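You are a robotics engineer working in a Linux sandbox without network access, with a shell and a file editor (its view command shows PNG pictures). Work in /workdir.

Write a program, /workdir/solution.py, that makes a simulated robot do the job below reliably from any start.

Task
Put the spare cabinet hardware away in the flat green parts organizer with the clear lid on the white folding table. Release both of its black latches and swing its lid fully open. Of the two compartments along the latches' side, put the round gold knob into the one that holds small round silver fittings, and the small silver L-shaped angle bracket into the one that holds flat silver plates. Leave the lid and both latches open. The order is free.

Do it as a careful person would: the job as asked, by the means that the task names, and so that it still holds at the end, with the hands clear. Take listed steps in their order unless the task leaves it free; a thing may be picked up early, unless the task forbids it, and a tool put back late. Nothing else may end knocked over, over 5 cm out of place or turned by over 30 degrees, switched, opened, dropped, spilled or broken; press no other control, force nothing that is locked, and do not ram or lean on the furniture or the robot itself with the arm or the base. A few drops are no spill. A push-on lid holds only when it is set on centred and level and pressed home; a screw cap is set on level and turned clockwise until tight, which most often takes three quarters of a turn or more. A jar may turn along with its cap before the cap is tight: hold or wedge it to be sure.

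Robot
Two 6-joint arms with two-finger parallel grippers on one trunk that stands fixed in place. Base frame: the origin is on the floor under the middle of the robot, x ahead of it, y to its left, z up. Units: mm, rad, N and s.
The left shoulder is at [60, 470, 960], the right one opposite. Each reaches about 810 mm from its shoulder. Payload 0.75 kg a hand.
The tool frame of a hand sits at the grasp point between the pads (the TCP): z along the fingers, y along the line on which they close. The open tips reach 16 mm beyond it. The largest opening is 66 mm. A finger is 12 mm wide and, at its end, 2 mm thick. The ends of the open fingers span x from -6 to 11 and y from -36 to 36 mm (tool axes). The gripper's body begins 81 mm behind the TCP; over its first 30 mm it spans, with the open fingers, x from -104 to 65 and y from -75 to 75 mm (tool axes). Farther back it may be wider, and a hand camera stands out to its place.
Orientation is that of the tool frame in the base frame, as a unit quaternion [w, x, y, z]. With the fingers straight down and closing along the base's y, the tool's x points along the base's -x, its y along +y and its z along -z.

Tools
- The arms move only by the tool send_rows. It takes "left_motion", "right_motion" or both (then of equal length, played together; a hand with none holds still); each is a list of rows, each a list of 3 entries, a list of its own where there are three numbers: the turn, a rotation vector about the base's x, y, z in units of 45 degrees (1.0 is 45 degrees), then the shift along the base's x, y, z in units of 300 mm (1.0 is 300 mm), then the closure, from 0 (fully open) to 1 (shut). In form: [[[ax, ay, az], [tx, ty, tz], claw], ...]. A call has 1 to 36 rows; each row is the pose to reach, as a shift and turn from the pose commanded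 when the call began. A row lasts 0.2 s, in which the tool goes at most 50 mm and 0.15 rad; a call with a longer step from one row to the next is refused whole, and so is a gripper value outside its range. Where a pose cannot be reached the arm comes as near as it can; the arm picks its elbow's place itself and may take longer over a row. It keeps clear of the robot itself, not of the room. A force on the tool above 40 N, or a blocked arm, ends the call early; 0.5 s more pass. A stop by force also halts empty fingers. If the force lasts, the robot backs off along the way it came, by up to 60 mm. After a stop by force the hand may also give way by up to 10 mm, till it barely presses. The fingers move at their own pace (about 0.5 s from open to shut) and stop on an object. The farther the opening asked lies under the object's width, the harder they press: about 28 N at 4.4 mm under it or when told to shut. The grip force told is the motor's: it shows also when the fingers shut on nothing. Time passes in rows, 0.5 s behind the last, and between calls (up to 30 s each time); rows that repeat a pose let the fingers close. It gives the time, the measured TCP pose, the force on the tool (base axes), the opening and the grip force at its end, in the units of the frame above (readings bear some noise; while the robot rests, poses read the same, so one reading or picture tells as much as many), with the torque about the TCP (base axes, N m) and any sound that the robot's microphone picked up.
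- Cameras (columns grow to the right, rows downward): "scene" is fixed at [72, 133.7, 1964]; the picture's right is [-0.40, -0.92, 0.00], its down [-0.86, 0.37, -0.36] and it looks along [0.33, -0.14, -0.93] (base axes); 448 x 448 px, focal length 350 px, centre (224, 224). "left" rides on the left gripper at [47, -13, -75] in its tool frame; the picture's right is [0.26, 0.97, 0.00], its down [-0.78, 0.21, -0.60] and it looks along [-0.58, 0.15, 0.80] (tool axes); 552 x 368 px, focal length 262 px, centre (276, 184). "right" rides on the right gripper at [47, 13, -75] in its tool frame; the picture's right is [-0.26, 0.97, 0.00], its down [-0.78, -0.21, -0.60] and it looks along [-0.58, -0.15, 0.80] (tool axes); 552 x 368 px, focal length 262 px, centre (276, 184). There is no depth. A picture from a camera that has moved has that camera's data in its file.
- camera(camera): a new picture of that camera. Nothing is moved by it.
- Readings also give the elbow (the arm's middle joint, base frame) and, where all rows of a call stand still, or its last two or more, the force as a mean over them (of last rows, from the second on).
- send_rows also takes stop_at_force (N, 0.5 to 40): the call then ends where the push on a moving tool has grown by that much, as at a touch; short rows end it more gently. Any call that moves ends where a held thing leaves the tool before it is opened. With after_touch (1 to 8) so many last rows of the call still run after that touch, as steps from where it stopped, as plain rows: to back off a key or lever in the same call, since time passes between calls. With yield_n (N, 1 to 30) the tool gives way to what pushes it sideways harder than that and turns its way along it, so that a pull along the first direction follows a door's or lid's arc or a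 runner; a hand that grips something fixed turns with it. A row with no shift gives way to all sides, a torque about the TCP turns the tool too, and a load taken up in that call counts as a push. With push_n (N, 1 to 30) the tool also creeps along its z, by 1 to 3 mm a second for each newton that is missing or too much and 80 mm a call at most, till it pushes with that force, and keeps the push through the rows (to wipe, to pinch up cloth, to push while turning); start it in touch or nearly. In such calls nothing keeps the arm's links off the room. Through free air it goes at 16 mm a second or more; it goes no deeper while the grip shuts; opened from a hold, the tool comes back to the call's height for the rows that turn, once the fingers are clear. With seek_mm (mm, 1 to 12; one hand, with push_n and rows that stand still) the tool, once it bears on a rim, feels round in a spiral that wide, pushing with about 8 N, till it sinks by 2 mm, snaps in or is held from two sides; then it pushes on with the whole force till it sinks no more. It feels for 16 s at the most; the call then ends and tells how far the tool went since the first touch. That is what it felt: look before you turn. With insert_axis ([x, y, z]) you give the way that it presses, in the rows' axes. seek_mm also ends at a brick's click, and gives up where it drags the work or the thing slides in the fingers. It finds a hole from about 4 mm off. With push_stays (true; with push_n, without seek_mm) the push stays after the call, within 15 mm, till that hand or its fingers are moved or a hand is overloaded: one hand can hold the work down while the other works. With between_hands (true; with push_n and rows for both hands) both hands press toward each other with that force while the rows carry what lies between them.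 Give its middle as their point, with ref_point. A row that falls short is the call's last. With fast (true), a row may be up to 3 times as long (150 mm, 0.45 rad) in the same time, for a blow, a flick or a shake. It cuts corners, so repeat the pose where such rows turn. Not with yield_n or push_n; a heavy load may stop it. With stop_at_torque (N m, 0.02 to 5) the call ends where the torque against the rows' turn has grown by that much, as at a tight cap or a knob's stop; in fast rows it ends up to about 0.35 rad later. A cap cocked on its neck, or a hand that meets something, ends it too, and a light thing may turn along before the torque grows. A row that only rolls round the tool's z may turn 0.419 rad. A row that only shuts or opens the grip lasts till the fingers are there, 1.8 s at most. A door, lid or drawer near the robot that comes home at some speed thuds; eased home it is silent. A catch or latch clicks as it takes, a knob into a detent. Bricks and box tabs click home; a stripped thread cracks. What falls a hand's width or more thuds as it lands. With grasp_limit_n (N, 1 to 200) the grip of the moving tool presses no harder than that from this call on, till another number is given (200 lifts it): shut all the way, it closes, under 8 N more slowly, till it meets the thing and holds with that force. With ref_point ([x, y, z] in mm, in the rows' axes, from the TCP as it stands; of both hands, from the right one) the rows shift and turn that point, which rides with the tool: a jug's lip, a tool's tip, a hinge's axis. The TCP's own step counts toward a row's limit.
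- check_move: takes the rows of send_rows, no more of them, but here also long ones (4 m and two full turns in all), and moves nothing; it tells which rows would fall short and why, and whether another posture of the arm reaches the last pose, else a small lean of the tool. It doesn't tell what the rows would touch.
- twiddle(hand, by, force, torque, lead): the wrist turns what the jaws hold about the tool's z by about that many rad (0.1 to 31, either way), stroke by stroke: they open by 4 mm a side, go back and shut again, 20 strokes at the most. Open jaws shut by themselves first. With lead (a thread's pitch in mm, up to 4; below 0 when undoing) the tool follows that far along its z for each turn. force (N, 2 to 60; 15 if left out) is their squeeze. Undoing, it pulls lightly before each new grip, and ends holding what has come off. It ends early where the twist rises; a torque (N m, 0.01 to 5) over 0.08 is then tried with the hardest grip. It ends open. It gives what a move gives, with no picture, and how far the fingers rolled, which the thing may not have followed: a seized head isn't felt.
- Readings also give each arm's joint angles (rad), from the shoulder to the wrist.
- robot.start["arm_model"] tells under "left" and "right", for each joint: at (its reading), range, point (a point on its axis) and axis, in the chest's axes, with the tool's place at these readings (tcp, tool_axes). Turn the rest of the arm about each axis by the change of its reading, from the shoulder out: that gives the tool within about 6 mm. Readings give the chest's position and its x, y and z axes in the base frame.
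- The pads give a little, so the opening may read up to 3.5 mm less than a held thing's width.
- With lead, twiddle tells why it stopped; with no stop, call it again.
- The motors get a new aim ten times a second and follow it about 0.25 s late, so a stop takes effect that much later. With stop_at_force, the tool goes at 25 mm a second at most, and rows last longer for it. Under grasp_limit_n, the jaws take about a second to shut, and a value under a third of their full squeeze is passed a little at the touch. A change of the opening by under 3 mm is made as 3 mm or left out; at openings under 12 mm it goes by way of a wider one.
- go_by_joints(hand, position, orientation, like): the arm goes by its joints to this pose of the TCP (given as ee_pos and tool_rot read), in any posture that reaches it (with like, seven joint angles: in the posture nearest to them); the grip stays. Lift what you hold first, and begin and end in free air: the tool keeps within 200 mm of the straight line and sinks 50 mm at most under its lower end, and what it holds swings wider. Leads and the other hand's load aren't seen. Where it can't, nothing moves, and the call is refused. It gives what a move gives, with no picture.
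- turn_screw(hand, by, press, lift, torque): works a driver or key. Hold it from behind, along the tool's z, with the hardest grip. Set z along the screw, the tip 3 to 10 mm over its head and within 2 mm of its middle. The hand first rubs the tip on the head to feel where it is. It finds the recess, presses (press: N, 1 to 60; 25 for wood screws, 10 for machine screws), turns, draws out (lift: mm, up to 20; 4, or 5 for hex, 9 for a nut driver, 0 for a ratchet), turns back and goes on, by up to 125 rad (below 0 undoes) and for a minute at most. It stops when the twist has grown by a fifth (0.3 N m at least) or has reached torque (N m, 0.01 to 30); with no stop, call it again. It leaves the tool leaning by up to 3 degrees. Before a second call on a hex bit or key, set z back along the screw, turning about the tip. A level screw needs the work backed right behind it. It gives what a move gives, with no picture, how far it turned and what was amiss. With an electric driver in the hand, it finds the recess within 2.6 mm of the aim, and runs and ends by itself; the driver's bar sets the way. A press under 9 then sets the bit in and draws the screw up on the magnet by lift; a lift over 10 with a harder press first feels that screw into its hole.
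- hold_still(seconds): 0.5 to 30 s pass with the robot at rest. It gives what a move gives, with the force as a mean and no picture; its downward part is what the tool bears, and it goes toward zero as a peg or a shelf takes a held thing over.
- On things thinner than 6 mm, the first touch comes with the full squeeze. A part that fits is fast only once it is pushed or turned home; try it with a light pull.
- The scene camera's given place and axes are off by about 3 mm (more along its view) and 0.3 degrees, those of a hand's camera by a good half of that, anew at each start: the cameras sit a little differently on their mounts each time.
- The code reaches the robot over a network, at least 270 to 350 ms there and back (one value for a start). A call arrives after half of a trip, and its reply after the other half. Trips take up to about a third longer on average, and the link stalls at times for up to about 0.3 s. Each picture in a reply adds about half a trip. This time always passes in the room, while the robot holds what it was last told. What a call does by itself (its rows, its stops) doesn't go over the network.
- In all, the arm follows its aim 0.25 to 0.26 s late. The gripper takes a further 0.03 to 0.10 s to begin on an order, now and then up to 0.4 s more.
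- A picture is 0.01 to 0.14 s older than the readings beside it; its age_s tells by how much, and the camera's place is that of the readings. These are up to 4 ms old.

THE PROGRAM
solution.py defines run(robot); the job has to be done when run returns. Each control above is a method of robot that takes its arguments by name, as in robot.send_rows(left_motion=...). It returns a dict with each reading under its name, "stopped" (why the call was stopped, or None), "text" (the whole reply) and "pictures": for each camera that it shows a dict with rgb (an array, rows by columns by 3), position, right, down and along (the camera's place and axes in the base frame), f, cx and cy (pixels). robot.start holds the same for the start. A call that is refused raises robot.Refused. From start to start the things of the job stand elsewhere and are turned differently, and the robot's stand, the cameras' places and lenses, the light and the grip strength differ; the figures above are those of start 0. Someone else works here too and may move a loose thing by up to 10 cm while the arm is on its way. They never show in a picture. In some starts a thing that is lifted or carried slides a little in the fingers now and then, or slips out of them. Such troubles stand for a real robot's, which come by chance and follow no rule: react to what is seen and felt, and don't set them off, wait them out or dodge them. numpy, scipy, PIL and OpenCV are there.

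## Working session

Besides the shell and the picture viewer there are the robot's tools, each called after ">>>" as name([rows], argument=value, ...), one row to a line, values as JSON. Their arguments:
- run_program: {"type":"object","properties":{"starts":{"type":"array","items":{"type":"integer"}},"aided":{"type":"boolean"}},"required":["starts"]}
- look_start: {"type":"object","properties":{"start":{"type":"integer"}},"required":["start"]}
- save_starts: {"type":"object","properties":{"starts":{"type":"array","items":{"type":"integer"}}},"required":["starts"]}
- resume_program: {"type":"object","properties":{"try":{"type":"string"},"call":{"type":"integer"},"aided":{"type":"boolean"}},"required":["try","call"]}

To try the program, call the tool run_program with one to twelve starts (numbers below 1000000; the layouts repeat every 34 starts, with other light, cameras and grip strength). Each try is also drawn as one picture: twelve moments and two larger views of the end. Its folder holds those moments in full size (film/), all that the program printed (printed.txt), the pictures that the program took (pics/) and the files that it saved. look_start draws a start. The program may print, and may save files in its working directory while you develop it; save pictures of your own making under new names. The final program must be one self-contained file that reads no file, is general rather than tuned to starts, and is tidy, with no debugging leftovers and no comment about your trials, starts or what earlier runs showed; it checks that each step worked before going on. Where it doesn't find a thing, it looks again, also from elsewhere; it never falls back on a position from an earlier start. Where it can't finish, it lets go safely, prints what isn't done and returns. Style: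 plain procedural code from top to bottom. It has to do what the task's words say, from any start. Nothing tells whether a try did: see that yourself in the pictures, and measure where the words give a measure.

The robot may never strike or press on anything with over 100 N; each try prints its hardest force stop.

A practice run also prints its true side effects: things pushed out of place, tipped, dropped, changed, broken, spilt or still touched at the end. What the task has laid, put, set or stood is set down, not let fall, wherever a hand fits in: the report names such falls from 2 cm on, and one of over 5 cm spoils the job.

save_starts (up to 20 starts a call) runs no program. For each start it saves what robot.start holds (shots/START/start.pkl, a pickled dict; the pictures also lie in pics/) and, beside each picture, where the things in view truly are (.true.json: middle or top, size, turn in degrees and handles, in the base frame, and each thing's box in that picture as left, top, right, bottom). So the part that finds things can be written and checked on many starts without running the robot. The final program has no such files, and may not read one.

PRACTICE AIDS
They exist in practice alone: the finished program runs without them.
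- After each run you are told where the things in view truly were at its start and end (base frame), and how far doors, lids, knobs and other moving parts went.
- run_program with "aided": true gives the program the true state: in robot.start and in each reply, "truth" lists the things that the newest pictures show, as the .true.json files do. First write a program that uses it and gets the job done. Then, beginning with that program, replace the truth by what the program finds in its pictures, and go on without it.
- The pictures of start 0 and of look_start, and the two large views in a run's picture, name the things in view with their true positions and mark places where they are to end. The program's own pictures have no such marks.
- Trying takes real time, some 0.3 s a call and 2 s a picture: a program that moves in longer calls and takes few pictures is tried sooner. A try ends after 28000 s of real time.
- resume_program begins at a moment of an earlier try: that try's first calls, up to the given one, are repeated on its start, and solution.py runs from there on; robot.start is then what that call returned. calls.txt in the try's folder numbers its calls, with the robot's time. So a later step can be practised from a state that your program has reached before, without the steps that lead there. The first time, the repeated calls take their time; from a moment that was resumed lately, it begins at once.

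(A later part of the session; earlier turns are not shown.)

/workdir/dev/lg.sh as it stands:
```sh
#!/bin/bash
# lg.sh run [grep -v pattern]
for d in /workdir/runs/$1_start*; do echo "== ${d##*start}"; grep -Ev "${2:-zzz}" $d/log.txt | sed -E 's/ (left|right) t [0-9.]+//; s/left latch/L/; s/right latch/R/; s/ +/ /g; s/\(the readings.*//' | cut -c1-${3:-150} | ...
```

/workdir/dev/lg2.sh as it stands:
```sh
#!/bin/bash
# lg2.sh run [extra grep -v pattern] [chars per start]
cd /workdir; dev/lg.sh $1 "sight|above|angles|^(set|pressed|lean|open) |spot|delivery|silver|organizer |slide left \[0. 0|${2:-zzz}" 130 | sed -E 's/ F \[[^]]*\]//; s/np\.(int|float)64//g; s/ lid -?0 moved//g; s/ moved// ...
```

```bash
cd /workdir; dev/lg2.sh 031 'to tab|^pinch|at thing|spread|^flat|^drag|TRUE|latch|lid angle|raised|gripped|^put|swung|slide left' 1100; grep -vE "sight|angles|spot" runs/031_start37/log.txt | tail -42 | sed -E 's/ +/ /g; s/\(the readings.*//; s/left latch/L/; s/right latch/R/' | cut -c1-170
```

```text
== 18; best pose 15.96 [ 0. -0. 0.] -0.02; best pose 7.64 [22.3 2.8] -6.16; lift left 1.48 tilt 28 roll -1 last 36.0; swing left 21.08 last 104.5 u 120 v -85; carry knob left 0.63 0 [356.3 69.2 884. 6. ]; carry bracket left 0.60 0 [332.8 179.8 884. 10.3]; home [-18.6 -8.9] 7.01; cpu 21 t 267; 
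== 2; best pose 125.64 [-21.6 -22.3] 42; best pose 82.75 [29.4 35.5] 14; lift left 8.05 tilt 40 roll -1 last 28.0; swing right 28 last 104.5 u 120 v 85; carry knob left 21.57 -16 [367.5 -33.4 884. 1. ]; carry bracket left 76.62 40 [484.1 -37.8 884. 7.4]; home [-41.3 -23.9] -16.60; best pose 23.60 [31. 0. 0.] 6; cpu 102 t 506; 
== 37; best pose 118.31 [-9. 40.6] 50; better place bracket 25.87 [376. 60. 880.]; carry bracket left 1.42 -8 [376. 60. 880. 0.7]; carry bracket left 1.89 -8 [376. 60. 880. 3.9]; better place bracket 42.15 [376. 30. 880.]; carry bracket left 0.91 -8 [376. 30. 880. 3.9]; best pose 70.61 [-9.8 38.9] 48.40; lift left 21 tilt 52 roll -1 last 20.0; swing right 32.86 last 104.5 u 120 v 85; carry bracket right 23.34 -8 [ 453.3 -169.1 884. 1.9]; carry bracket right 23.83 8 [ 453.3 -169.1 884. 5. ]; carry knob right 25.04 16 [ 336.8 -175.3 884. 2.5]; home [ -8.1 -43.3] -53.66; best pose 33.58 [-11.1 23.4] 6; travel stopped [-144.5 -100.1 1275.4] w 30.1 stopped in row 13 right hand: the force on the tool passe; travel stopped [-122.4 -74.5 1275.7] w 30.1 stopped in row 4 right hand: the force on the tool passed ; travel stopped [-107.8 -59.8 1277.7] w 29.8 stopped in row 3 right hand: the force on the tool passed i; TROUBLE the right arm is stopped on its way; home [ 15.9 -61.1] -33.03; best pose 27.66 [-11.1 23.4] 6; travel stopped [-114.5 28. 1271.3] w 30.1 stopped in row 22 right hand: the for
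== 4; best pose 81.34 [-30.9 -41.8] -14; best pose 30.65 [-30.1 -34.1] -15.66; lift right 8.26 tilt 22 roll 1 last 20.0; swing left 31.01 last 104.5 u 120 v -85; carry bracket left 1.59 -8 [364. 85.2 884. 10.2]; NOT HELD True; LOST bracket [342.4 340.5 907.3]; carry bracket left 0.94 0 [364. 85.2 884. 10.2]; carry knob left 12.55 -16 [458.4 19.3 884. 5.9]; home [19.8 42.4] 15.33; best pose 14.96 [-21.8 -22.] -14; cpu 93 t 391; 
== 5; best pose 109.54 [44.1 31.8] 0; better place knob 16.32 [510. 345. 880.]; carry knob left 2.14 0 [510. 345. 880. 0.2]; better place bracket 46.65 [510. 405. 880.]; carry bracket left 1.54 0 [510. 405. 880. 5.4]; best pose 54.89 [63.4 22.5] 2.94; lift left 8.97 tilt 34 roll -1 last 28.0; swing right 26.60 last 104.5 u 120 v 85; carry knob left 7.85 16 [388.1 9.1 884. 4.6]; carry bracket left 23.80 -16 [487.2 22.5 884. 10.3]; home [-63.7 -36.2] -8.55; best pose 17.45 [24.3 17.7] 8; cpu 126 t 493; 
== 60; best pose 143.39 [-73. 7.5] -56; better place knob 21.80 [462. 525. 880.]; carry knob left 1.97 0 [462. 525. 880. 1.8]; better place bracket 52.96 [522. 570. 880.]; carry bracket left 5.14 -16 [522. 570. 880. 0.6]; best pose 104.87 [-67.9 -10.] -52.05; lift right 6.13 tilt 10 roll -1 last 28.0; swing left 38.48 last 104.5 u 120 v -85; carry bracket left 17.06 16 [278.7 -32.5 884. 5.7]; carry bracket left 12.84 -8 [278.7 -32.5 884. 5.6]; carry knob left 15.28 24 [392.9 -36.2 884. 5.7]; home [35.1 55.7] 55.11; best pose 32.96 [-28.3 -6.5] -14; cpu 124 t 603; 
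gripped right t 448.8 tip [259.7 -65.6 882.7] F [-2.0, -2.2, 0.0] w 28.2 
put right t 464.3 tip [ 76.2 62.8 899.9] F [0.0, -0.4, -9.3] w 28.2 
 TRUE L 60 R 60 lid 105 moved [-29.1 31.2] 54.1
 above 0.91 [ 0.4 -0.3 -0.4 0.2]
 check latch -1 55.00
 check latch 1 55.00
 above 0.91 [ 0. -0. -0. 0.3]
 home [ -8.1 -43.3 0. ] -53.66
 best pose 33.58 [-11.1 23.4 0. ] 6.00
 slide left [ 4.1 -20.6 0. ] -47.66
drag right t 488.2 tip [ 0.6 -33.4 923.8] F [-8.8, -3.9, -0.2] w 3.7 
dragged right t 492.4 tip [-13.5 -40.2 922.8] F [-15.1, -4.8, -0.6] w 7.4 
 above 1.00 [-0.4 -1.7 6.8 0.3]
 TRUE L 60 R 60 lid 102 moved [-29.8 18.2] 45.0
 slide left [ 17.6 -11.2 0. ] -38.18
drag right t 517.4 tip [ -0.2 -32.2 923. ] F [-4.5, 0.3, 3.1] w 3.7 
dragged right t 521.4 tip [ -2.9 -33.9 923. ] F [-11.5, -1.6, 1.1] w 9.3 
 above 0.47 [-4.6 -0.2 4.7 -0. ]
 TRUE L 60 R 60 lid 98 moved [-32. 14.5] 41.5
 slide left [ 20.6 -36.2 0. ] -23.93
travel stopped right t 539.7 tip [-144.5 -100.1 1275.4] F [-8.6, -2.7, -12.5] w 30.1 stopped in row 13 (right hand): the force on the tool passed its limit at 44 N 
travel stopped right t 542.5 tip [-122.4 -74.5 1275.7] F [-9.1, -2.7, -14.4] w 30.1 stopped in row 4 (right hand): the force on the tool passed its limit at 52 N 
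travel stopped right t 545.4 tip [-107.8 -59.8 1277.7] F [-2.6, -2.5, -8.0] w 29.8 stopped in row 3 (right hand): the force on the tool passed its limit at 48 N 
TROUBLE the right arm is stopped on its way
 above 0.89 [ 0.3 -0.2 1.8 0. ]
 home [ 15.9 -61.1 0. ] -33.03
 best pose 27.66 [-11.1 23.4 0. ] 6.00
 slide left [ 19.4 -35.5 0. ] -27.03
travel stopped right t 563.0 tip [-114.5 28. 1271.3] F [2.3, 3.5, 1.9] w 30.1 stopped in row 22 (right hand): the force on the tool passed its limit at 62 N 
travel stopped right t 566.6 tip [ -73.3 54.2 1256. ] F [3.4, 4.4, 1.2] w 29.8 stopped in row 6 (right hand): the force on the tool passed its limit at 69 N 
drag right t 575.5 tip [ 34.6 -0.5 976.6] F [-1.9, -2.2, 1.0] w 0.0 
dragged right t 579.4 tip [ 49.8 -46.6 976.3] F [-15.7, -11.2, -6.7] w 0.0 
 above 0.10 [ 0.2 -0.6 -0.2 0. ]
 above 0.07 [ 0.7 -0.9 -1.4 -0. ]
 above 0.30 [-2.4 -2.7 -1.5 0. ]
TROUBLE the organizer isn't found
 above 0.08 [ 0.5 -0.6 -0.2 -0. ]
 above 0.10 [-0.5 -0.8 0.5 0. ]
 above 0.31 [-3.2 -3.9 -1.8 0.1]
TROUBLE the organizer isn't found
 TRUE L 60 R 60 lid -0 moved [-103.6 -64.4] 55.3
cpu 92 t 612
```

```bash
cd /workdir; ls; wc -l src/*.py; cat mk; cat src/1_core.py
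```

```text
dev
mk
pics
runs
shots
solution.py
src
start0
  350 src/1_core.py
  297 src/2_see.py
  137 src/3_plan.py
   36 src/4_act.py
  128 src/5_look.py
  135 src/6_latch.py
  172 src/7_lid.py
  241 src/8_carry.py
  286 src/9a_room.py
  130 src/9b_main.py
   65 src/x_aid.py
   56 src/x_off.py
 2033 total
#!/bin/bash
cd /workdir; cat src/[0-9]*.py src/x_aid.py dev/$1.py > solution.py; python -c "import ast;ast.parse(open('/workdir/solution.py').read())"
"""Open the parts organizer and put the knob and the angle bracket away in it.

Lengths are in mm. The organizer's frame has its origin on the floor under the
middle of the shut lid, u pointing out of the latches' side, and v = Z x u.
"""
from types import SimpleNamespace

import cv2
import numpy as np
from scipy.sparse.csgraph import dijkstra
from scipy.spatial.transform import Rotation

X, Y, Z = np.eye(3)
HANDS = ("left", "right")
OTHER = {"left": "right", "right": "left"}
TABLE = 880.0
now = SimpleNamespace()


class Trouble(Exception):
    """A step could not be done."""


# ---------------------------------------------------------------- geometry

def unit(v):
    v = np.asarray(v, float)
    return v / np.linalg.norm(v, axis=-1, keepdims=True)


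def norm(v):
    return np.linalg.norm(v, axis=-1)


def turn(axis, angle):
    """Rotation matrices about unit axes; both arguments broadcast."""
    vec = np.asarray(axis, float) * np.asarray(angle, float)[..., None]
    return Rotation.from_rotvec(vec.reshape(-1, 3)).as_matrix().reshape(vec.shape + (3,))


def rotvec(R):
    return Rotation.from_matrix(R.reshape(-1, 3, 3)).as_rotvec().reshape(R.shape[:-1])


def apply(R, v):
    return np.einsum("...ij,...j->...i", R, v)


def inverse(R):
    return np.swapaxes(R, -1, -2)


def grid(*values):
    """Every combination of the values, as one flat array for each argument."""
    return [g.ravel() for g in np.meshgrid(*values, indexing="ij")]


def attitudes(most, step, rolls):
    """Tool orientations that lean up to `most` degrees from straight down."""
    found = []
    for tilt in np.radians(np.arange(0, most + 1, step)):
        count = max(1, int(2 * np.pi * np.sin(tilt) / np.radians(step)))
        heading, roll = grid(np.arange(count) * 2 * np.pi / count, np.arange(rolls) * 2 * np.pi / rolls)
        found.append(turn(apply(turn(Z, heading), X), tilt) @ turn(Z, roll) @ turn(Y, np.pi))
    return np.concatenate(found)


def tool_axes(heading, tilt):
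    """Tool orientations whose fingers close along a level heading and lean about it."""
    way = apply(turn(Z, heading), X)
    return turn(way, tilt) @ np.stack([np.cross(way, -Z), way, 0 * way - Z], -1)


def tilt_of(R):
    return np.degrees(np.arccos(np.clip(-R[..., 2, 2], -1, 1)))


def box(origin, axes, low, high, rounding=0):
    low, high = np.array(low, float), np.array(high, float)
    return origin + axes @ (low + high) / 2, axes, (high - low) / 2, rounding


def box_gap(points, boxes):
    """Signed distance from the points to the nearest box."""
    gap = np.full(points.shape[:-1], 1e3)
    for centre, axes, half, rounding in boxes:
        out = np.abs((points - centre) @ axes) - half + rounding
        gap = np.minimum(gap, norm(np.maximum(out, 0)) + np.minimum(out.max(-1), 0) - rounding)
    return gap


# ---------------------------------------------------------------- the arms

SHOULDER = {"left": np.array([60.0, 470, 960]), "right": np.array([60.0, -470, 960])}
JOINT_SIGN = {"left": np.array([-1, 1, 1, -1, 1, -1]), "right": np.ones(6)}
JOINT_LOW = np.array([-2.9, -1.7, 0.42, -2.9, 0.2, -2.95])
JOINT_HIGH = np.array([2.9, 1.17, 2.9, 2.9, 2.15, 2.95])
JOINT_SLACK = np.array([0.1, 0.03, 0.17, 0.1, 0.06, 0.1])
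PARKED = {"left": np.array([0.5, -0.5, 1.6, 0, 1.9, 0]), "right": np.array([-0.5, -0.5, 1.6, 0, 1.9, 0])}
UPPER_ARM, CRANK, FOREARM, HAND = np.hypot(300, 60), np.arctan2(60, 300), 300.0, 200.0
# A joint comes to rest SAG beyond its command, less PLAY in the way it last moved.
SAG = np.array([2, 13, 9, -4, -2, 3]) * 1e-3
PLAY = np.array([4, 18, 15, 4, 8, 6]) * 1e-3
# Spheres (x, y, z, radius) that fill one shut finger, and the rest of the hand.
FINGER = np.array([
    [2.5, 1, 11, 4], [-1, 3, 1, 5], [6, 3, 1, 5], [-3, 5, -10, 6.5], [8, 5, -10, 6.5],
    [-5, 7.5, -20, 8], [11, 7.5, -20, 8], [-6, 10, -33, 11], [14, 10, -33, 11],
    [-6, 12.5, -48, 13], [17, 12.5, -48, 13], [-1, 13, -68, 13], [13, 13, -68, 13]])
PALM = np.array(
    [[x, y, -89, 13] for x in (-9, 22) for y in range(-64, 65, 16)]
    + [[x, y, -122, 24] for x in (-88, -66, -42) for y in (-6, 6)]
    + [[-4, -12, -118, 28], [-4, 12, -118, 28], [35, 0, -100, 20], [48, 13, -76, 20],
       [0, 0, -155, 36], [0, 0, -180, 36], [0, 0, -205, 38]], float)
FINGERS = 2 * len(FINGER)
TIP = np.array([2.5, 0, 15])


def forward(hand, q):
    """Tool position, tool orientation and elbow, as the motors tell them."""
    q = np.asarray(q, float)
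    waist = turn(Z, q[..., 0])
    elbow = SHOULDER[hand] + UPPER_ARM * (waist @ turn(Y, q[..., 1] + CRANK))[..., 2]
    fore = waist @ turn(Y, q[..., 1] + q[..., 2] - np.pi / 2)
    R = fore @ turn(X, q[..., 3]) @ turn(Y, q[..., 4]) @ turn(X, q[..., 5]) @ turn(Y, np.pi / 2)
    return elbow + FOREARM * fore[..., 0] + HAND * R[..., 2], R, elbow


def true_pose(hand, q):
    """Tool pose corrected by what the hand's camera has shown of the arm's error."""
    p, R, _ = forward(hand, q + now.bias[hand])
    return p + now.offset[hand], R


def solve(hand, p, R, slack=0.0):
    """Joint angles that put the tool at true poses; NaN where there are none.

    Plans keep away from the joints' ends, so that there is slack for corrections.
    """
    w = p - now.offset[hand] - HAND * R[..., 2] - SHOULDER[hand]
    cosine = (norm(w) ** 2 - UPPER_ARM ** 2 - FOREARM ** 2) / (2 * UPPER_ARM * FOREARM)
    bend = np.arccos(np.clip(cosine, -1, 1))
    waist = np.arctan2(w[..., 1], w[..., 0])
    lift = (np.arctan2(norm(w[..., :2]), w[..., 2])
            - np.arctan2(FOREARM * np.sin(bend), UPPER_ARM + FOREARM * np.cos(bend)))
    M = inverse(turn(Z, waist) @ turn(Y, lift + bend - np.pi / 2)) @ R @ turn(Y, -np.pi / 2)
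    q = np.stack([waist, lift - CRANK, bend + CRANK, np.arctan2(M[..., 1, 0], -M[..., 2, 0]),
                  np.arccos(np.clip(M[..., 0, 0], -1, 1)), np.arctan2(M[..., 0, 1], M[..., 0, 2])], -1)
    q -= now.bias[hand]
    return np.where(within_limits(q, slack)[..., None], q, np.nan)


def within_limits(q, slack=0.0):
    return np.all((q > JOINT_LOW - slack * JOINT_SLACK) & (q < JOINT_HIGH + slack * JOINT_SLACK), -1)


def continuous(q):
    """Whether paths of joint angles (..., step, joint) are complete and have no jumps."""
    return np.all(np.abs(np.diff(q, axis=-2)) < 0.9, (-1, -2))


def joints(hand):
    return np.delete(np.array(now.reading[hand + "_joint angles"]), 2) * JOINT_SIGN[hand]


def pose(hand):
    return true_pose(hand, joints(hand))


def width(hand):
    return now.reading[hand + "_width"]


def hand_spheres(hand, opening):
    finger = FINGER + [0, opening / 2, 0, 0]
    palm = PALM * [1, 1 if hand == "right" else -1, 1, 1]
    load = [[0, 0, 14, 24]] if now.loaded[hand] else np.zeros((0, 4))
    return np.concatenate([finger, finger * [1, -1, 1, 1], palm, load])


def body(hand, q, opening):
    """Centres and radii of spheres that fill the hand and the arm."""
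    p, R = true_pose(hand, q)
    elbow, wrist = forward(hand, q)[2][..., None, :], (p - HAND * R[..., 2])[..., None, :]
    own, along = hand_spheres(hand, opening), np.linspace(0, 1, 8)[1:, None]
    centres = [p[..., None, :] + own[:, :3] @ inverse(R), wrist + along * (elbow - wrist),
               elbow + along[:5] * (SHOULDER[hand] - elbow)]
    return np.concatenate(centres, -2), np.concatenate([own[:, 3], np.full(12, 36.0)])


def room_gap(hand, q, opening, boxes, first=0):
    """Clearance between boxes and the arm, from its sphere number `first` on."""
    centres, radii = body(hand, q, opening)
    return (box_gap(centres[..., first:, :], boxes) - radii[first:]).min(-1)


def arm_gap(hand, q, opening, other):
    """Clearance between the arm and the spheres of the other one."""
    centres, radii = body(hand, q, opening)
    square = (centres ** 2).sum(-1)[..., None] + (other[0] ** 2).sum(-1) - 2 * centres @ other[0].T
    return (np.sqrt(np.maximum(square, 0)) - radii[:, None] - other[1]).min((-1, -2))


def other_arm(hand):
    return body(OTHER[hand], joints(OTHER[hand]), width(OTHER[hand]))


# ---------------------------------------------------------------- moving

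def send(hand, path, claw=None, **options):
    """Command the joint angles of `path`, in as many rows as they need."""
    claw = now.claw[hand] if claw is None else claw
    now.claw[hand] = claw
    steps, last = [], now.aim[hand]
    for q in path:
        p, R, _ = forward(hand, np.linspace(last, q, 9))
        size = max(norm(np.diff(p, axis=0)).max() / 46, norm(rotvec(R[1:] @ inverse(R[:-1]))).max() / 0.14)
        steps += list(np.linspace(last, q, int(8 * size) + 2)[1:])
        last = q
    for i in range(0, len(steps), 36):
        p0, R0, _ = forward(hand, now.aim[hand])
        p, R, _ = forward(hand, steps[i:i + 36])
        rows = [[(a / (np.pi / 4)).tolist(), (b / 300).tolist(), float(claw)]
                for a, b in zip(rotvec(R @ R0.T), p - p0)]
        now.reading = now.robot.send_rows(**{hand + "_motion": rows}, **options)
        now.aim[hand] = steps[i:i + 36][-1]
        if now.reading["stopped"]:
            now.aim[hand], now.adrift[hand] = joints(hand) - SAG, True
            if "left the tool" in now.reading["stopped"]:
                now.loaded[hand] = None
            return False
    return True


def nudge(hand, shift=0 * Z, spin=0 * Z, rows=1, claw=None, **options):
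    """Shift and turn the command, wherever a push has left it, and move the fingers along with it."""
    count = max(rows, int(max(norm(shift) / 40, norm(spin) / 0.12)) + 1)
    claws = np.linspace(now.claw[hand], now.claw[hand] if claw is None else claw, count + 1)
    motion = [[(k / count * spin / (np.pi / 4)).tolist(), (k / count * shift / 300).tolist(), float(claws[k])]
              for k in range(1, count + 1)]
    now.reading = now.robot.send_rows(**{hand + "_motion": motion}, **options)
    now.claw[hand], now.adrift[hand] = claws[-1], True
    return not now.reading["stopped"]


def grip(hand, opening, **options):
    """Move the fingers alone."""
    send(hand, [now.aim[hand]] * 3, 1 - opening / 66, **options)


def pressing(force):
    """Options that keep the tool pushing down."""
    return dict(push_n=force, push_stays=True, insert_axis=[0, 0, -1])


def follow(hand, path, claw=None, **options):
    """Move through those joint angles of a path that exist, leading each joint by its play."""
    last = joints(hand)
    lead, led = now.aim[hand] - last, []
    for q in path[np.isfinite(path[:, 0])]:
        moves = np.abs(q - last) > 0.002
        lead = np.where(moves, np.sign(q - last) * PLAY - SAG, lead)
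        last = np.where(moves, q, last)
        led.append(q + lead)
    return send(hand, led, claw, **options)


def settle(hand, q, tolerance=1.5):
    """Take out what is left between the joints and their goal."""
    for _ in range(2):
        if norm(forward(hand, q)[0] - forward(hand, joints(hand))[0]) < tolerance:
            break
        error, lead = q - joints(hand), now.aim[hand] - joints(hand) + SAG
        taut = np.sign(error) * lead > 0.4 * PLAY
        step = np.where(taut, error, error + np.sign(error) * 0.8 * PLAY - lead)
        send(hand, [now.aim[hand] + np.where(np.abs(error) < 0.0015, 0, step)])


def anchor(hand):
    """In free air, make the command known again after a stop or a push has shifted it."""
    if now.adrift[hand]:
        q = np.clip(joints(hand) - SAG, JOINT_LOW, JOINT_HIGH)
        p, R, _ = forward(hand, q)
        now.reading = now.robot.go_by_joints(
            hand=hand, position=p.tolist(), orientation=np.roll(Rotation.from_matrix(R).as_quat(), 1).tolist(),
            like=np.insert(q * JOINT_SIGN[hand], 2, 0).tolist())
        now.aim[hand], now.adrift[hand] = q, False


def straight(hand, p, R=None, step=25.0):
    """Joint angles along a straight line from where the tool is, as far as they exist."""
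    p0, R0 = pose(hand)
    vec = np.zeros(3) if R is None else rotvec(R @ R0.T)
    count = int(max(norm(p - p0) / step, norm(vec) / 0.1)) + 1
    share = np.linspace(0, 1, count + 1)[1:]
    path = solve(hand, p0 + share[:, None] * (p - p0), turn(vec, share) @ R0, 1)
    return path[np.isfinite(path[:, 0])]


def path_gap(hand, a, b, opening, boxes, count):
    """Least clearance on straight moves of the joints from a to b."""
    q = np.moveaxis(np.linspace(*np.broadcast_arrays(a, b), count), 0, -2)
    return np.minimum(room_gap(hand, q, opening, boxes), arm_gap(hand, q, opening, other_arm(hand)) - 15).min(-1)


def path_cost(hand, a, b):
    q = np.moveaxis(np.linspace(*np.broadcast_arrays(a, b), 6), 0, -2)
    p, R = true_pose(hand, q)
    risk = bool(now.loaded[hand]) * (np.maximum(p[..., 2] - 1020, 0) / 40 + np.maximum(now.edge - p[..., 0], 0) / 10)
    return (norm(np.diff(p, axis=-2)) * (1 + risk[..., 1:])).sum(-1) + 120 * norm(b - a)


def shortest_way(hand, nodes, neighbours, opening, boxes):
    """The cheapest clear way from the first of some postures to the second over the others, or None."""
    need = np.minimum(path_gap(hand, nodes, nodes, opening, boxes, 1) - 4, 22)
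    apart = norm((nodes[:, None] - nodes) * [3, 3, 2, 1, 1, 0.5])
    near = np.argsort(np.argsort(apart)) <= neighbours
    near[:2] = True
    i, j = np.nonzero(np.triu(near | near.T, 1))
    cost, clear = np.zeros(near.shape), np.zeros(near.shape, bool)
    cost[i, j] = path_cost(hand, nodes[i], nodes[j]) + 20 + 15 * (44 - need[i] - need[j])
    while True:
        following, way = dijkstra(cost, False, 1, True)[1], [0]
        if following[0] < 0:
            return None
        while way[-1] != 1:
            way.append(following[way[-1]])
        legs = np.sort([way[:-1], way[1:]], 0)
        for a, b in legs.T[~clear[tuple(legs)]]:
            gap = path_gap(hand, nodes[a], nodes[b], opening, boxes, int(12 * apart[a, b]) + 4)
            clear[a, b] = gap > min(need[a], need[b])
            cost[a, b] *= clear[a, b]
        if clear[tuple(legs)].all():
            return nodes[way]


def route(hand, goal, opening, boxes):
    """Joint angles of a short way to the goal that keeps clear of the boxes and the other arm."""
    if not np.isfinite(goal).all():
        raise Trouble(f"the {hand} arm can't reach its goal")
    ends, random = np.array([joints(hand), goal]), np.random.default_rng(0)
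    for count, spread, least in ((0, 0, 26), (250, 0.9, 26), (350, 1.8, 26), (500, 2.5, 26), (500, 1.5, 16), (700, 3, 16)):
        via = ends[0] + np.clip(random.uniform(-0.3, 1.3, (4 * count + 1, 1)), 0, 1) * (ends[1] - ends[0])
        via += random.normal(size=via.shape) * random.uniform(0, spread, (len(via), 1)) * [.3, .4, .4, .3, .4, .3]
        via = np.vstack([PARKED[hand], via[within_limits(via)]])
        via = via[path_gap(hand, via, via, opening, boxes, 1) > least][:count]
        way = shortest_way(hand, np.vstack([ends, via]), 8, opening, boxes)
        if way is not None:
            return shortest_way(hand, np.vstack([ends, way[1:-1]]), len(way), opening, boxes)
    dump('route', hand=hand, goal=goal, opening=opening, boxes=boxes)
    raise Trouble(f"the {hand} arm has no clear way")
```

```bash
cd /workdir; cat src/3_plan.py src/4_act.py src/5_look.py
```

```text
# ---------------------------------------------------------------- the organizer and its neighbours

LID_TOP, RIM, FLOOR = 975.0, 951.2, 884.0
LID_HINGE, LATCH_HINGE = np.array([-161.0, 0, 954]), np.array([157.7, 0, 925])
LATCH_V, LATCH_LIP = 65.0, 144.5


def at(u, v, z):
    """Base coordinates of points given in the organizer's frame."""
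    return now.origin + np.stack(np.broadcast_arrays(u, v, z), -1) @ now.axes.T


def lid_is_shut():
    return now.lid < 12


def lid_frame(angle):
    """Origin and axes that carry the shut lid's coordinates to where it is at this angle."""
    R = turn(-Y, np.radians(angle))
    return at(*(LID_HINGE - R @ LID_HINGE)), now.axes @ R


def lid_boxes(angle):
    frame = lid_frame(angle)
    return [box(*frame, [-163, -120, 953], [156, 120, LID_TOP], 4), box(*frame, [153, -30, 959.7], [169.6, 30, 962.5])]


def case_boxes():
    return [box(now.origin, now.axes, [-166, -121, TABLE], [153, 121, RIM])]


def wall_boxes():
    """The open case's four outer walls and its two dividers."""
    sides = [([-166, -121], [-150, 121]), ([146, -121], [153, 121]), ([-166, -121], [153, -111]),
             ([-166, 111], [153, 121]), ([-6, -121], [3, 121]), ([-166, -3], [153, 3])]
    return [box(now.origin, now.axes, low + [TABLE], high + [RIM]) for low, high in sides]


def latch_frame(side, angle):
    """Origin and axes of a latch at this angle; shut, they are the organizer's own but for v."""
    R = turn(Y, np.radians(angle))
    return at(*(LATCH_HINGE - R @ LATCH_HINGE + side * LATCH_V * Y)), now.axes @ R


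def latch_boxes(side, angle):
    frame = latch_frame(side, angle)
    return [box(*frame, [156, -19.8, 922], [160.3, 19.8, 978]), box(*frame, [LATCH_LIP, -19.8, 975], [160.3, 19.8, 978]),
            box(*frame, [160.3, -13.6, 972.8], [171.3, 13.6, 978])]


def organizer_model(latch=None, lid=None):
    """The parts and divider lines by which the organizer is known in pictures."""
    latch = now.latch if latch is None else latch
    parts = [(BLACK, shape) for side in latch for shape in latch_boxes(side, latch[side])]
    parts += [(TAB, lid_boxes(now.lid if lid is None else lid)[1]),
              (CASE, box(now.origin, now.axes, [-155.4, -116.8, TABLE], [151.5, 116.8, RIM]))]
    return parts, [(at(-135, 0, 946), at(135, 0, 946)), (at(-1.7, -105, 946), at(-1.7, 105, 946))]


def frame_of(spot):
    return np.array([spot[0], spot[1], 0]), turn(Z, spot[3])


def neighbour_boxes(litter=0):
    """The table, with a layer of small things as thick as `litter`, and the tall things on it.

    The crowded back corners, behind the driver and the cup, are kept out of as a whole.
    """
    found = [box(np.zeros(3), np.eye(3), [now.edge - 10, -2000, TABLE - 200], [2000, 2000, TABLE + litter])]
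    if now.driver is not None:
        frame = frame_of(now.driver)
        found += [box(*frame, [-67, -32, 1038], [92, 32, 1103], 24), box(*frame, [92, -6, 1064], [144, 6, 1078]),
                  box(*frame, [-54, -40, TABLE], [64, 40, 940]), box(*frame, [-32, -21, 925], [36, 21, 1060], 12),
                  box(frame[0], np.eye(3), [126, -400, TABLE], [500, -140, 1135], 20)]
    if now.cup is not None:
        found += [box(*frame_of(now.cup), [-64, -64, TABLE], [64, 64, 992]),
                  box(frame_of(now.cup)[0], np.eye(3), [262, -5, TABLE], [560, 250, 1060], 20)]
    return found


def organizer_boxes():
    return case_boxes() + latch_boxes(-1, now.latch[-1]) + latch_boxes(1, now.latch[1]) + lid_boxes(now.lid)


def obstacles(level):
    """What is in the way of fingers that reach down to the table, the case's floor or the shut lid."""
    own = {TABLE: organizer_boxes(), FLOOR: wall_boxes() + organizer_boxes()[1:], LID_TOP: []}
    return own[level] + neighbour_boxes()[1:]


def all_boxes():
    return neighbour_boxes() + organizer_boxes()


def strain(q):
    """Cost of a posture: a nearly straight arm reads large false forces."""
    return 40 * np.maximum(0.85 - q[..., 2], 0)


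def on_tip(point, R):
    """Tool position that puts the lowest corner of the shut fingertips at a point."""
    sink = 4.5 * np.abs(R[..., 2, 0]) + 2 * np.abs(R[..., 2, 1])
    return point - apply(R, TIP) + sink[..., None] * Z


def plan_of(hand, cost, p, R, **more):
    """A plan whose tool poses are kept in the organizer's frame, so that they follow it."""
    return SimpleNamespace(hand=hand, cost=cost, p=(p - now.origin) @ now.axes, R=now.axes.T @ R, **more)


def path_of(plan, shift=0 * Z):
    return solve(plan.hand, at(*(plan.p + shift).T), now.axes @ plan.R, 1)


def supposing(question, **state):
    """The answer to a question about a state other than the present one."""
    kept = {name: getattr(now, name) for name in state}
    vars(now).update(state)
    answer = question()
    vars(now).update(kept)
    return answer


def first_that(cost, test, size=60, most=3000):
    """Index of the cheapest candidate that passes a test, which takes indices in batches."""
    order = np.argsort(cost)[:min(most, np.isfinite(cost).sum())]
    for i in range(0, len(order), size):
        passed = order[i:i + size][test(order[i:i + size])]
        if len(passed):
            return passed[0]
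    return None


def best_of(plans):
    return min((plan for plan in plans if plan is not None), key=lambda plan: plan.cost, default=None)


def travel(hand, goal, claw=None):
    """Take the arm through free air to joint angles, unless it loses its load on the way."""
    loaded = now.loaded[hand]
    for _ in range(3):
        anchor(hand)
        opening = width(hand) if claw is None else max(width(hand), 66 * (1 - claw))
        way = route(hand, goal, opening, all_boxes())
        path = np.concatenate([np.linspace(a, b, 4)[1:] for a, b in zip(way, way[1:])])
        if follow(hand, path, claw) or loaded is not now.loaded[hand]:
            return
        tell(hand, 'travel stopped')
    raise Trouble(f"the {hand} arm is stopped on its way")


def reach(hand, p, R=None, claw=None, step=25.0, exact=False, **options):
    """Move the tool in a straight line."""
    path = straight(hand, p, R, step)
    if not len(path):
        return False
    arrived = follow(hand, path, claw, **options)
    if arrived and exact:
        settle(hand, path[-1])
    return arrived


def rise(hand, height):
    """Lift the tool off what it touches; after a push its command lies deep."""
    level = pose(hand)[0][2] + height
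    for _ in range(3):
        lack = level - pose(hand)[0][2]
        if lack <= 0.4 * height:
            break
        nudge(hand, (lack + 10) * Z)
    anchor(hand)


def plan_view(hand, target, distance, near, toward=-Z, extra=None):
    """Joint angles, close to `near`, from which the hand's camera sees a point above its fingers."""
    place, axes = mount(hand)
    ray = axes @ unit([0, -0.36, 1])
    R = attitudes(80, 10, 18)
    sight = apply(R, ray)
    q = solve(hand, target - distance * sight - apply(R, place), R)
    cost = np.degrees(np.arccos(np.clip(sight @ toward, -1, 1))) ** 2 / 40 + 12 * norm(q - near) + strain(q)
    if extra is not None:
        cost = cost + extra(R)
    cost[np.isnan(cost)] = np.inf
    line = target - np.linspace(45, distance, 12)[:, None] * sight[:, None]
    k = first_that(cost, lambda i: (room_gap(hand, q[i], 66, all_boxes()) > 28)
                   & (arm_gap(hand, q[i], 66, other_arm(hand)) > 40) & (box_gap(line[i], all_boxes()).min(1) > 8))
    return None if k is None else q[k]


def park(hand):
    """Take the arm out of the scene camera's way."""
    if norm(joints(hand) - PARKED[hand]) > 0.15:
        travel(hand, PARKED[hand])


def shift_organizer(x, y, yaw):
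    now.origin, now.axes = now.origin + [x, y, 0], turn(Z, yaw) @ now.axes


def organizer_motions(pivot):
    return np.array([[0, 0, 0, *X], [0, 0, 0, *Y], [*Z, *np.cross(Z, pivot - now.origin)]])


def sight_from_above(view, doubt, model=None):
    """Correct the organizer's pose, known to `doubt` mm, by a scene picture. Returns the edge support."""
    spread, pivot = doubt * np.array([1, 1, 0.005]), at(0, 0, RIM)
    motions = np.vstack([spread[:, None] * organizer_motions(pivot), [0, 0, 0, *(4 * unit(pivot - view.eye))]])
    shares, quality = align(view, model or organizer_model(), pivot, motions)
    note('above', quality, shares)
    if quality > 0.45:
        shift_organizer(*(shares[:3] * spread))
    return quality


def sight(hand, doubt, models=None):
    """Correct the arm's error, and the organizer's pose, by the hand's camera. Returns the view, or None."""
    picture = now.robot.camera(camera=hand)["pictures"][hand]
    (p, R), (shifted, turned) = pose(hand), true_pose(hand, joints(hand) + 1e-4 * np.eye(6))
    arm = np.array([.004, .004, .004, .012, .012, .012, 1.5, 1.5, 1.5])
    if not now.calibrated[hand]:
        arm = np.array([.01, .01, .01, .04, .04, .04, 6, 6, 4])
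    spread = np.concatenate([arm, doubt * np.array([1, 1, 0.005])])
    motions = np.vstack([np.hstack([rotvec(turned @ R.T), shifted - p]) / -1e-4, -np.eye(6)[3:], organizer_motions(p)])
    view = view_of(hand, picture)
    fits = [align(view, model, p, spread[:, None] * motions) for model in models or [organizer_model()]]
    shares, quality = max(fits, key=lambda fit: fit[1])
    note('sight', hand, [f[1] for f in fits], shares)
    if quality < 0.42:
        return None
    change = shares * spread
    now.bias[hand], now.offset[hand] = now.bias[hand] + change[:6], now.offset[hand] + change[6:9]
    now.calibrated[hand] = True
    shift_organizer(*change[9:])
    return view_of(hand, picture)


def latch_angle(view, side):
    """How far a latch is open, by its edges and by whether its hook still covers the shut lid."""
    hook = at(*grid(np.arange(146, 153.0), side * LATCH_V + np.arange(-15, 16.0), [LID_TOP + 2]))
    hook = hook[in_sight(view, hook)]
    if len(hook) < 30:
        return None
    angles, values = np.arange(60, -1, -5.0), []
    if lid_is_shut():
        lid_like = view.light + 5 * cv2.GaussianBlur(view.green, (0, 0), 1)
        lid = np.median(sample(lid_like, project(view, hook - 16 * now.axes[:, 0])))
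        covered = np.mean(sample(lid_like, project(view, hook)) < lid - 0.38) > 0.55
        angles = angles[(angles <= 10) == covered]
    case = [(CASE, shape) for shape in case_boxes() + lid_boxes(now.lid)[:1]]
    shifts = at(*grid(np.arange(-2, 2.1, 0.8), np.arange(-3, 3.1, 0.75), [0])) - now.origin
    for angle in angles:
        marks = outline(view, [(BLACK, shape) for shape in latch_boxes(side, angle)] + case)
        marks = SimpleNamespace(**{name: value[marks.kind == BLACK] for name, value in vars(marks).items()})
        values.append(support(view, marks, marks.points + shifts[:, None]).max() if len(marks.kind) > 8 else -1)
    note('angles', side, np.round(values, 2).tolist())
    return angles[np.argmax(values)]


def off_organizer(points):
    return box_gap(points * [1, 1, 0] + [0, 0, 900], case_boxes()) > 5


def find_organizer(view):
    """Find the shut organizer anywhere in a scene picture."""
    spot, area = locate([view], ORGANIZER, lambda points: points[..., 0] > 0, 12, 1)
    fits = []
    for flip in (0, np.pi):
        now.origin, now.axes = frame_of(spot + [0, 0, 0, flip])
        fits.append((sight_from_above(view, 10), now.origin, now.axes))
    quality, now.origin, now.axes = max(fits, key=lambda fit: fit[0])
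    note('organizer', area, [f[0] for f in fits])
    return area > 15000 and quality > 0.5


def track(doubt):
    """Find the organizer again from above, after it may have moved by `doubt` mm."""
    for hand in HANDS:
        park(hand)
    view = look("scene")
    for factor in (1, 2, 4):
        if sight_from_above(view, doubt * factor) > 0.45:
            return view
    if not lid_is_shut() or not find_organizer(view):
        raise Trouble("the organizer isn't found")
    return view


def survey(view, beside):
    """Find the table's near edge and the tall things on it."""
    x, y = np.meshgrid(np.arange(150, 450, 2.0), np.arange(-400, 400, 5.0))
    points = np.stack([x, y, 0 * x + TABLE], -1)
    seen = in_sight(view, points)
    white = (sample(tint(view, "white"), project(view, points)) * seen).sum(0) / (seen.sum(0) + 1)
    now.edge = x[0, np.argmax(white > 0.5 * np.median(white[-40:]))]
    spot, area = locate([view], DRIVER, off_organizer, 12, 3)
    now.driver = spot if area > 1000 else None
    spot, area = locate([view, beside], CUP, off_organizer, 3, 3)
    now.cup = spot if area > 2500 else None
```

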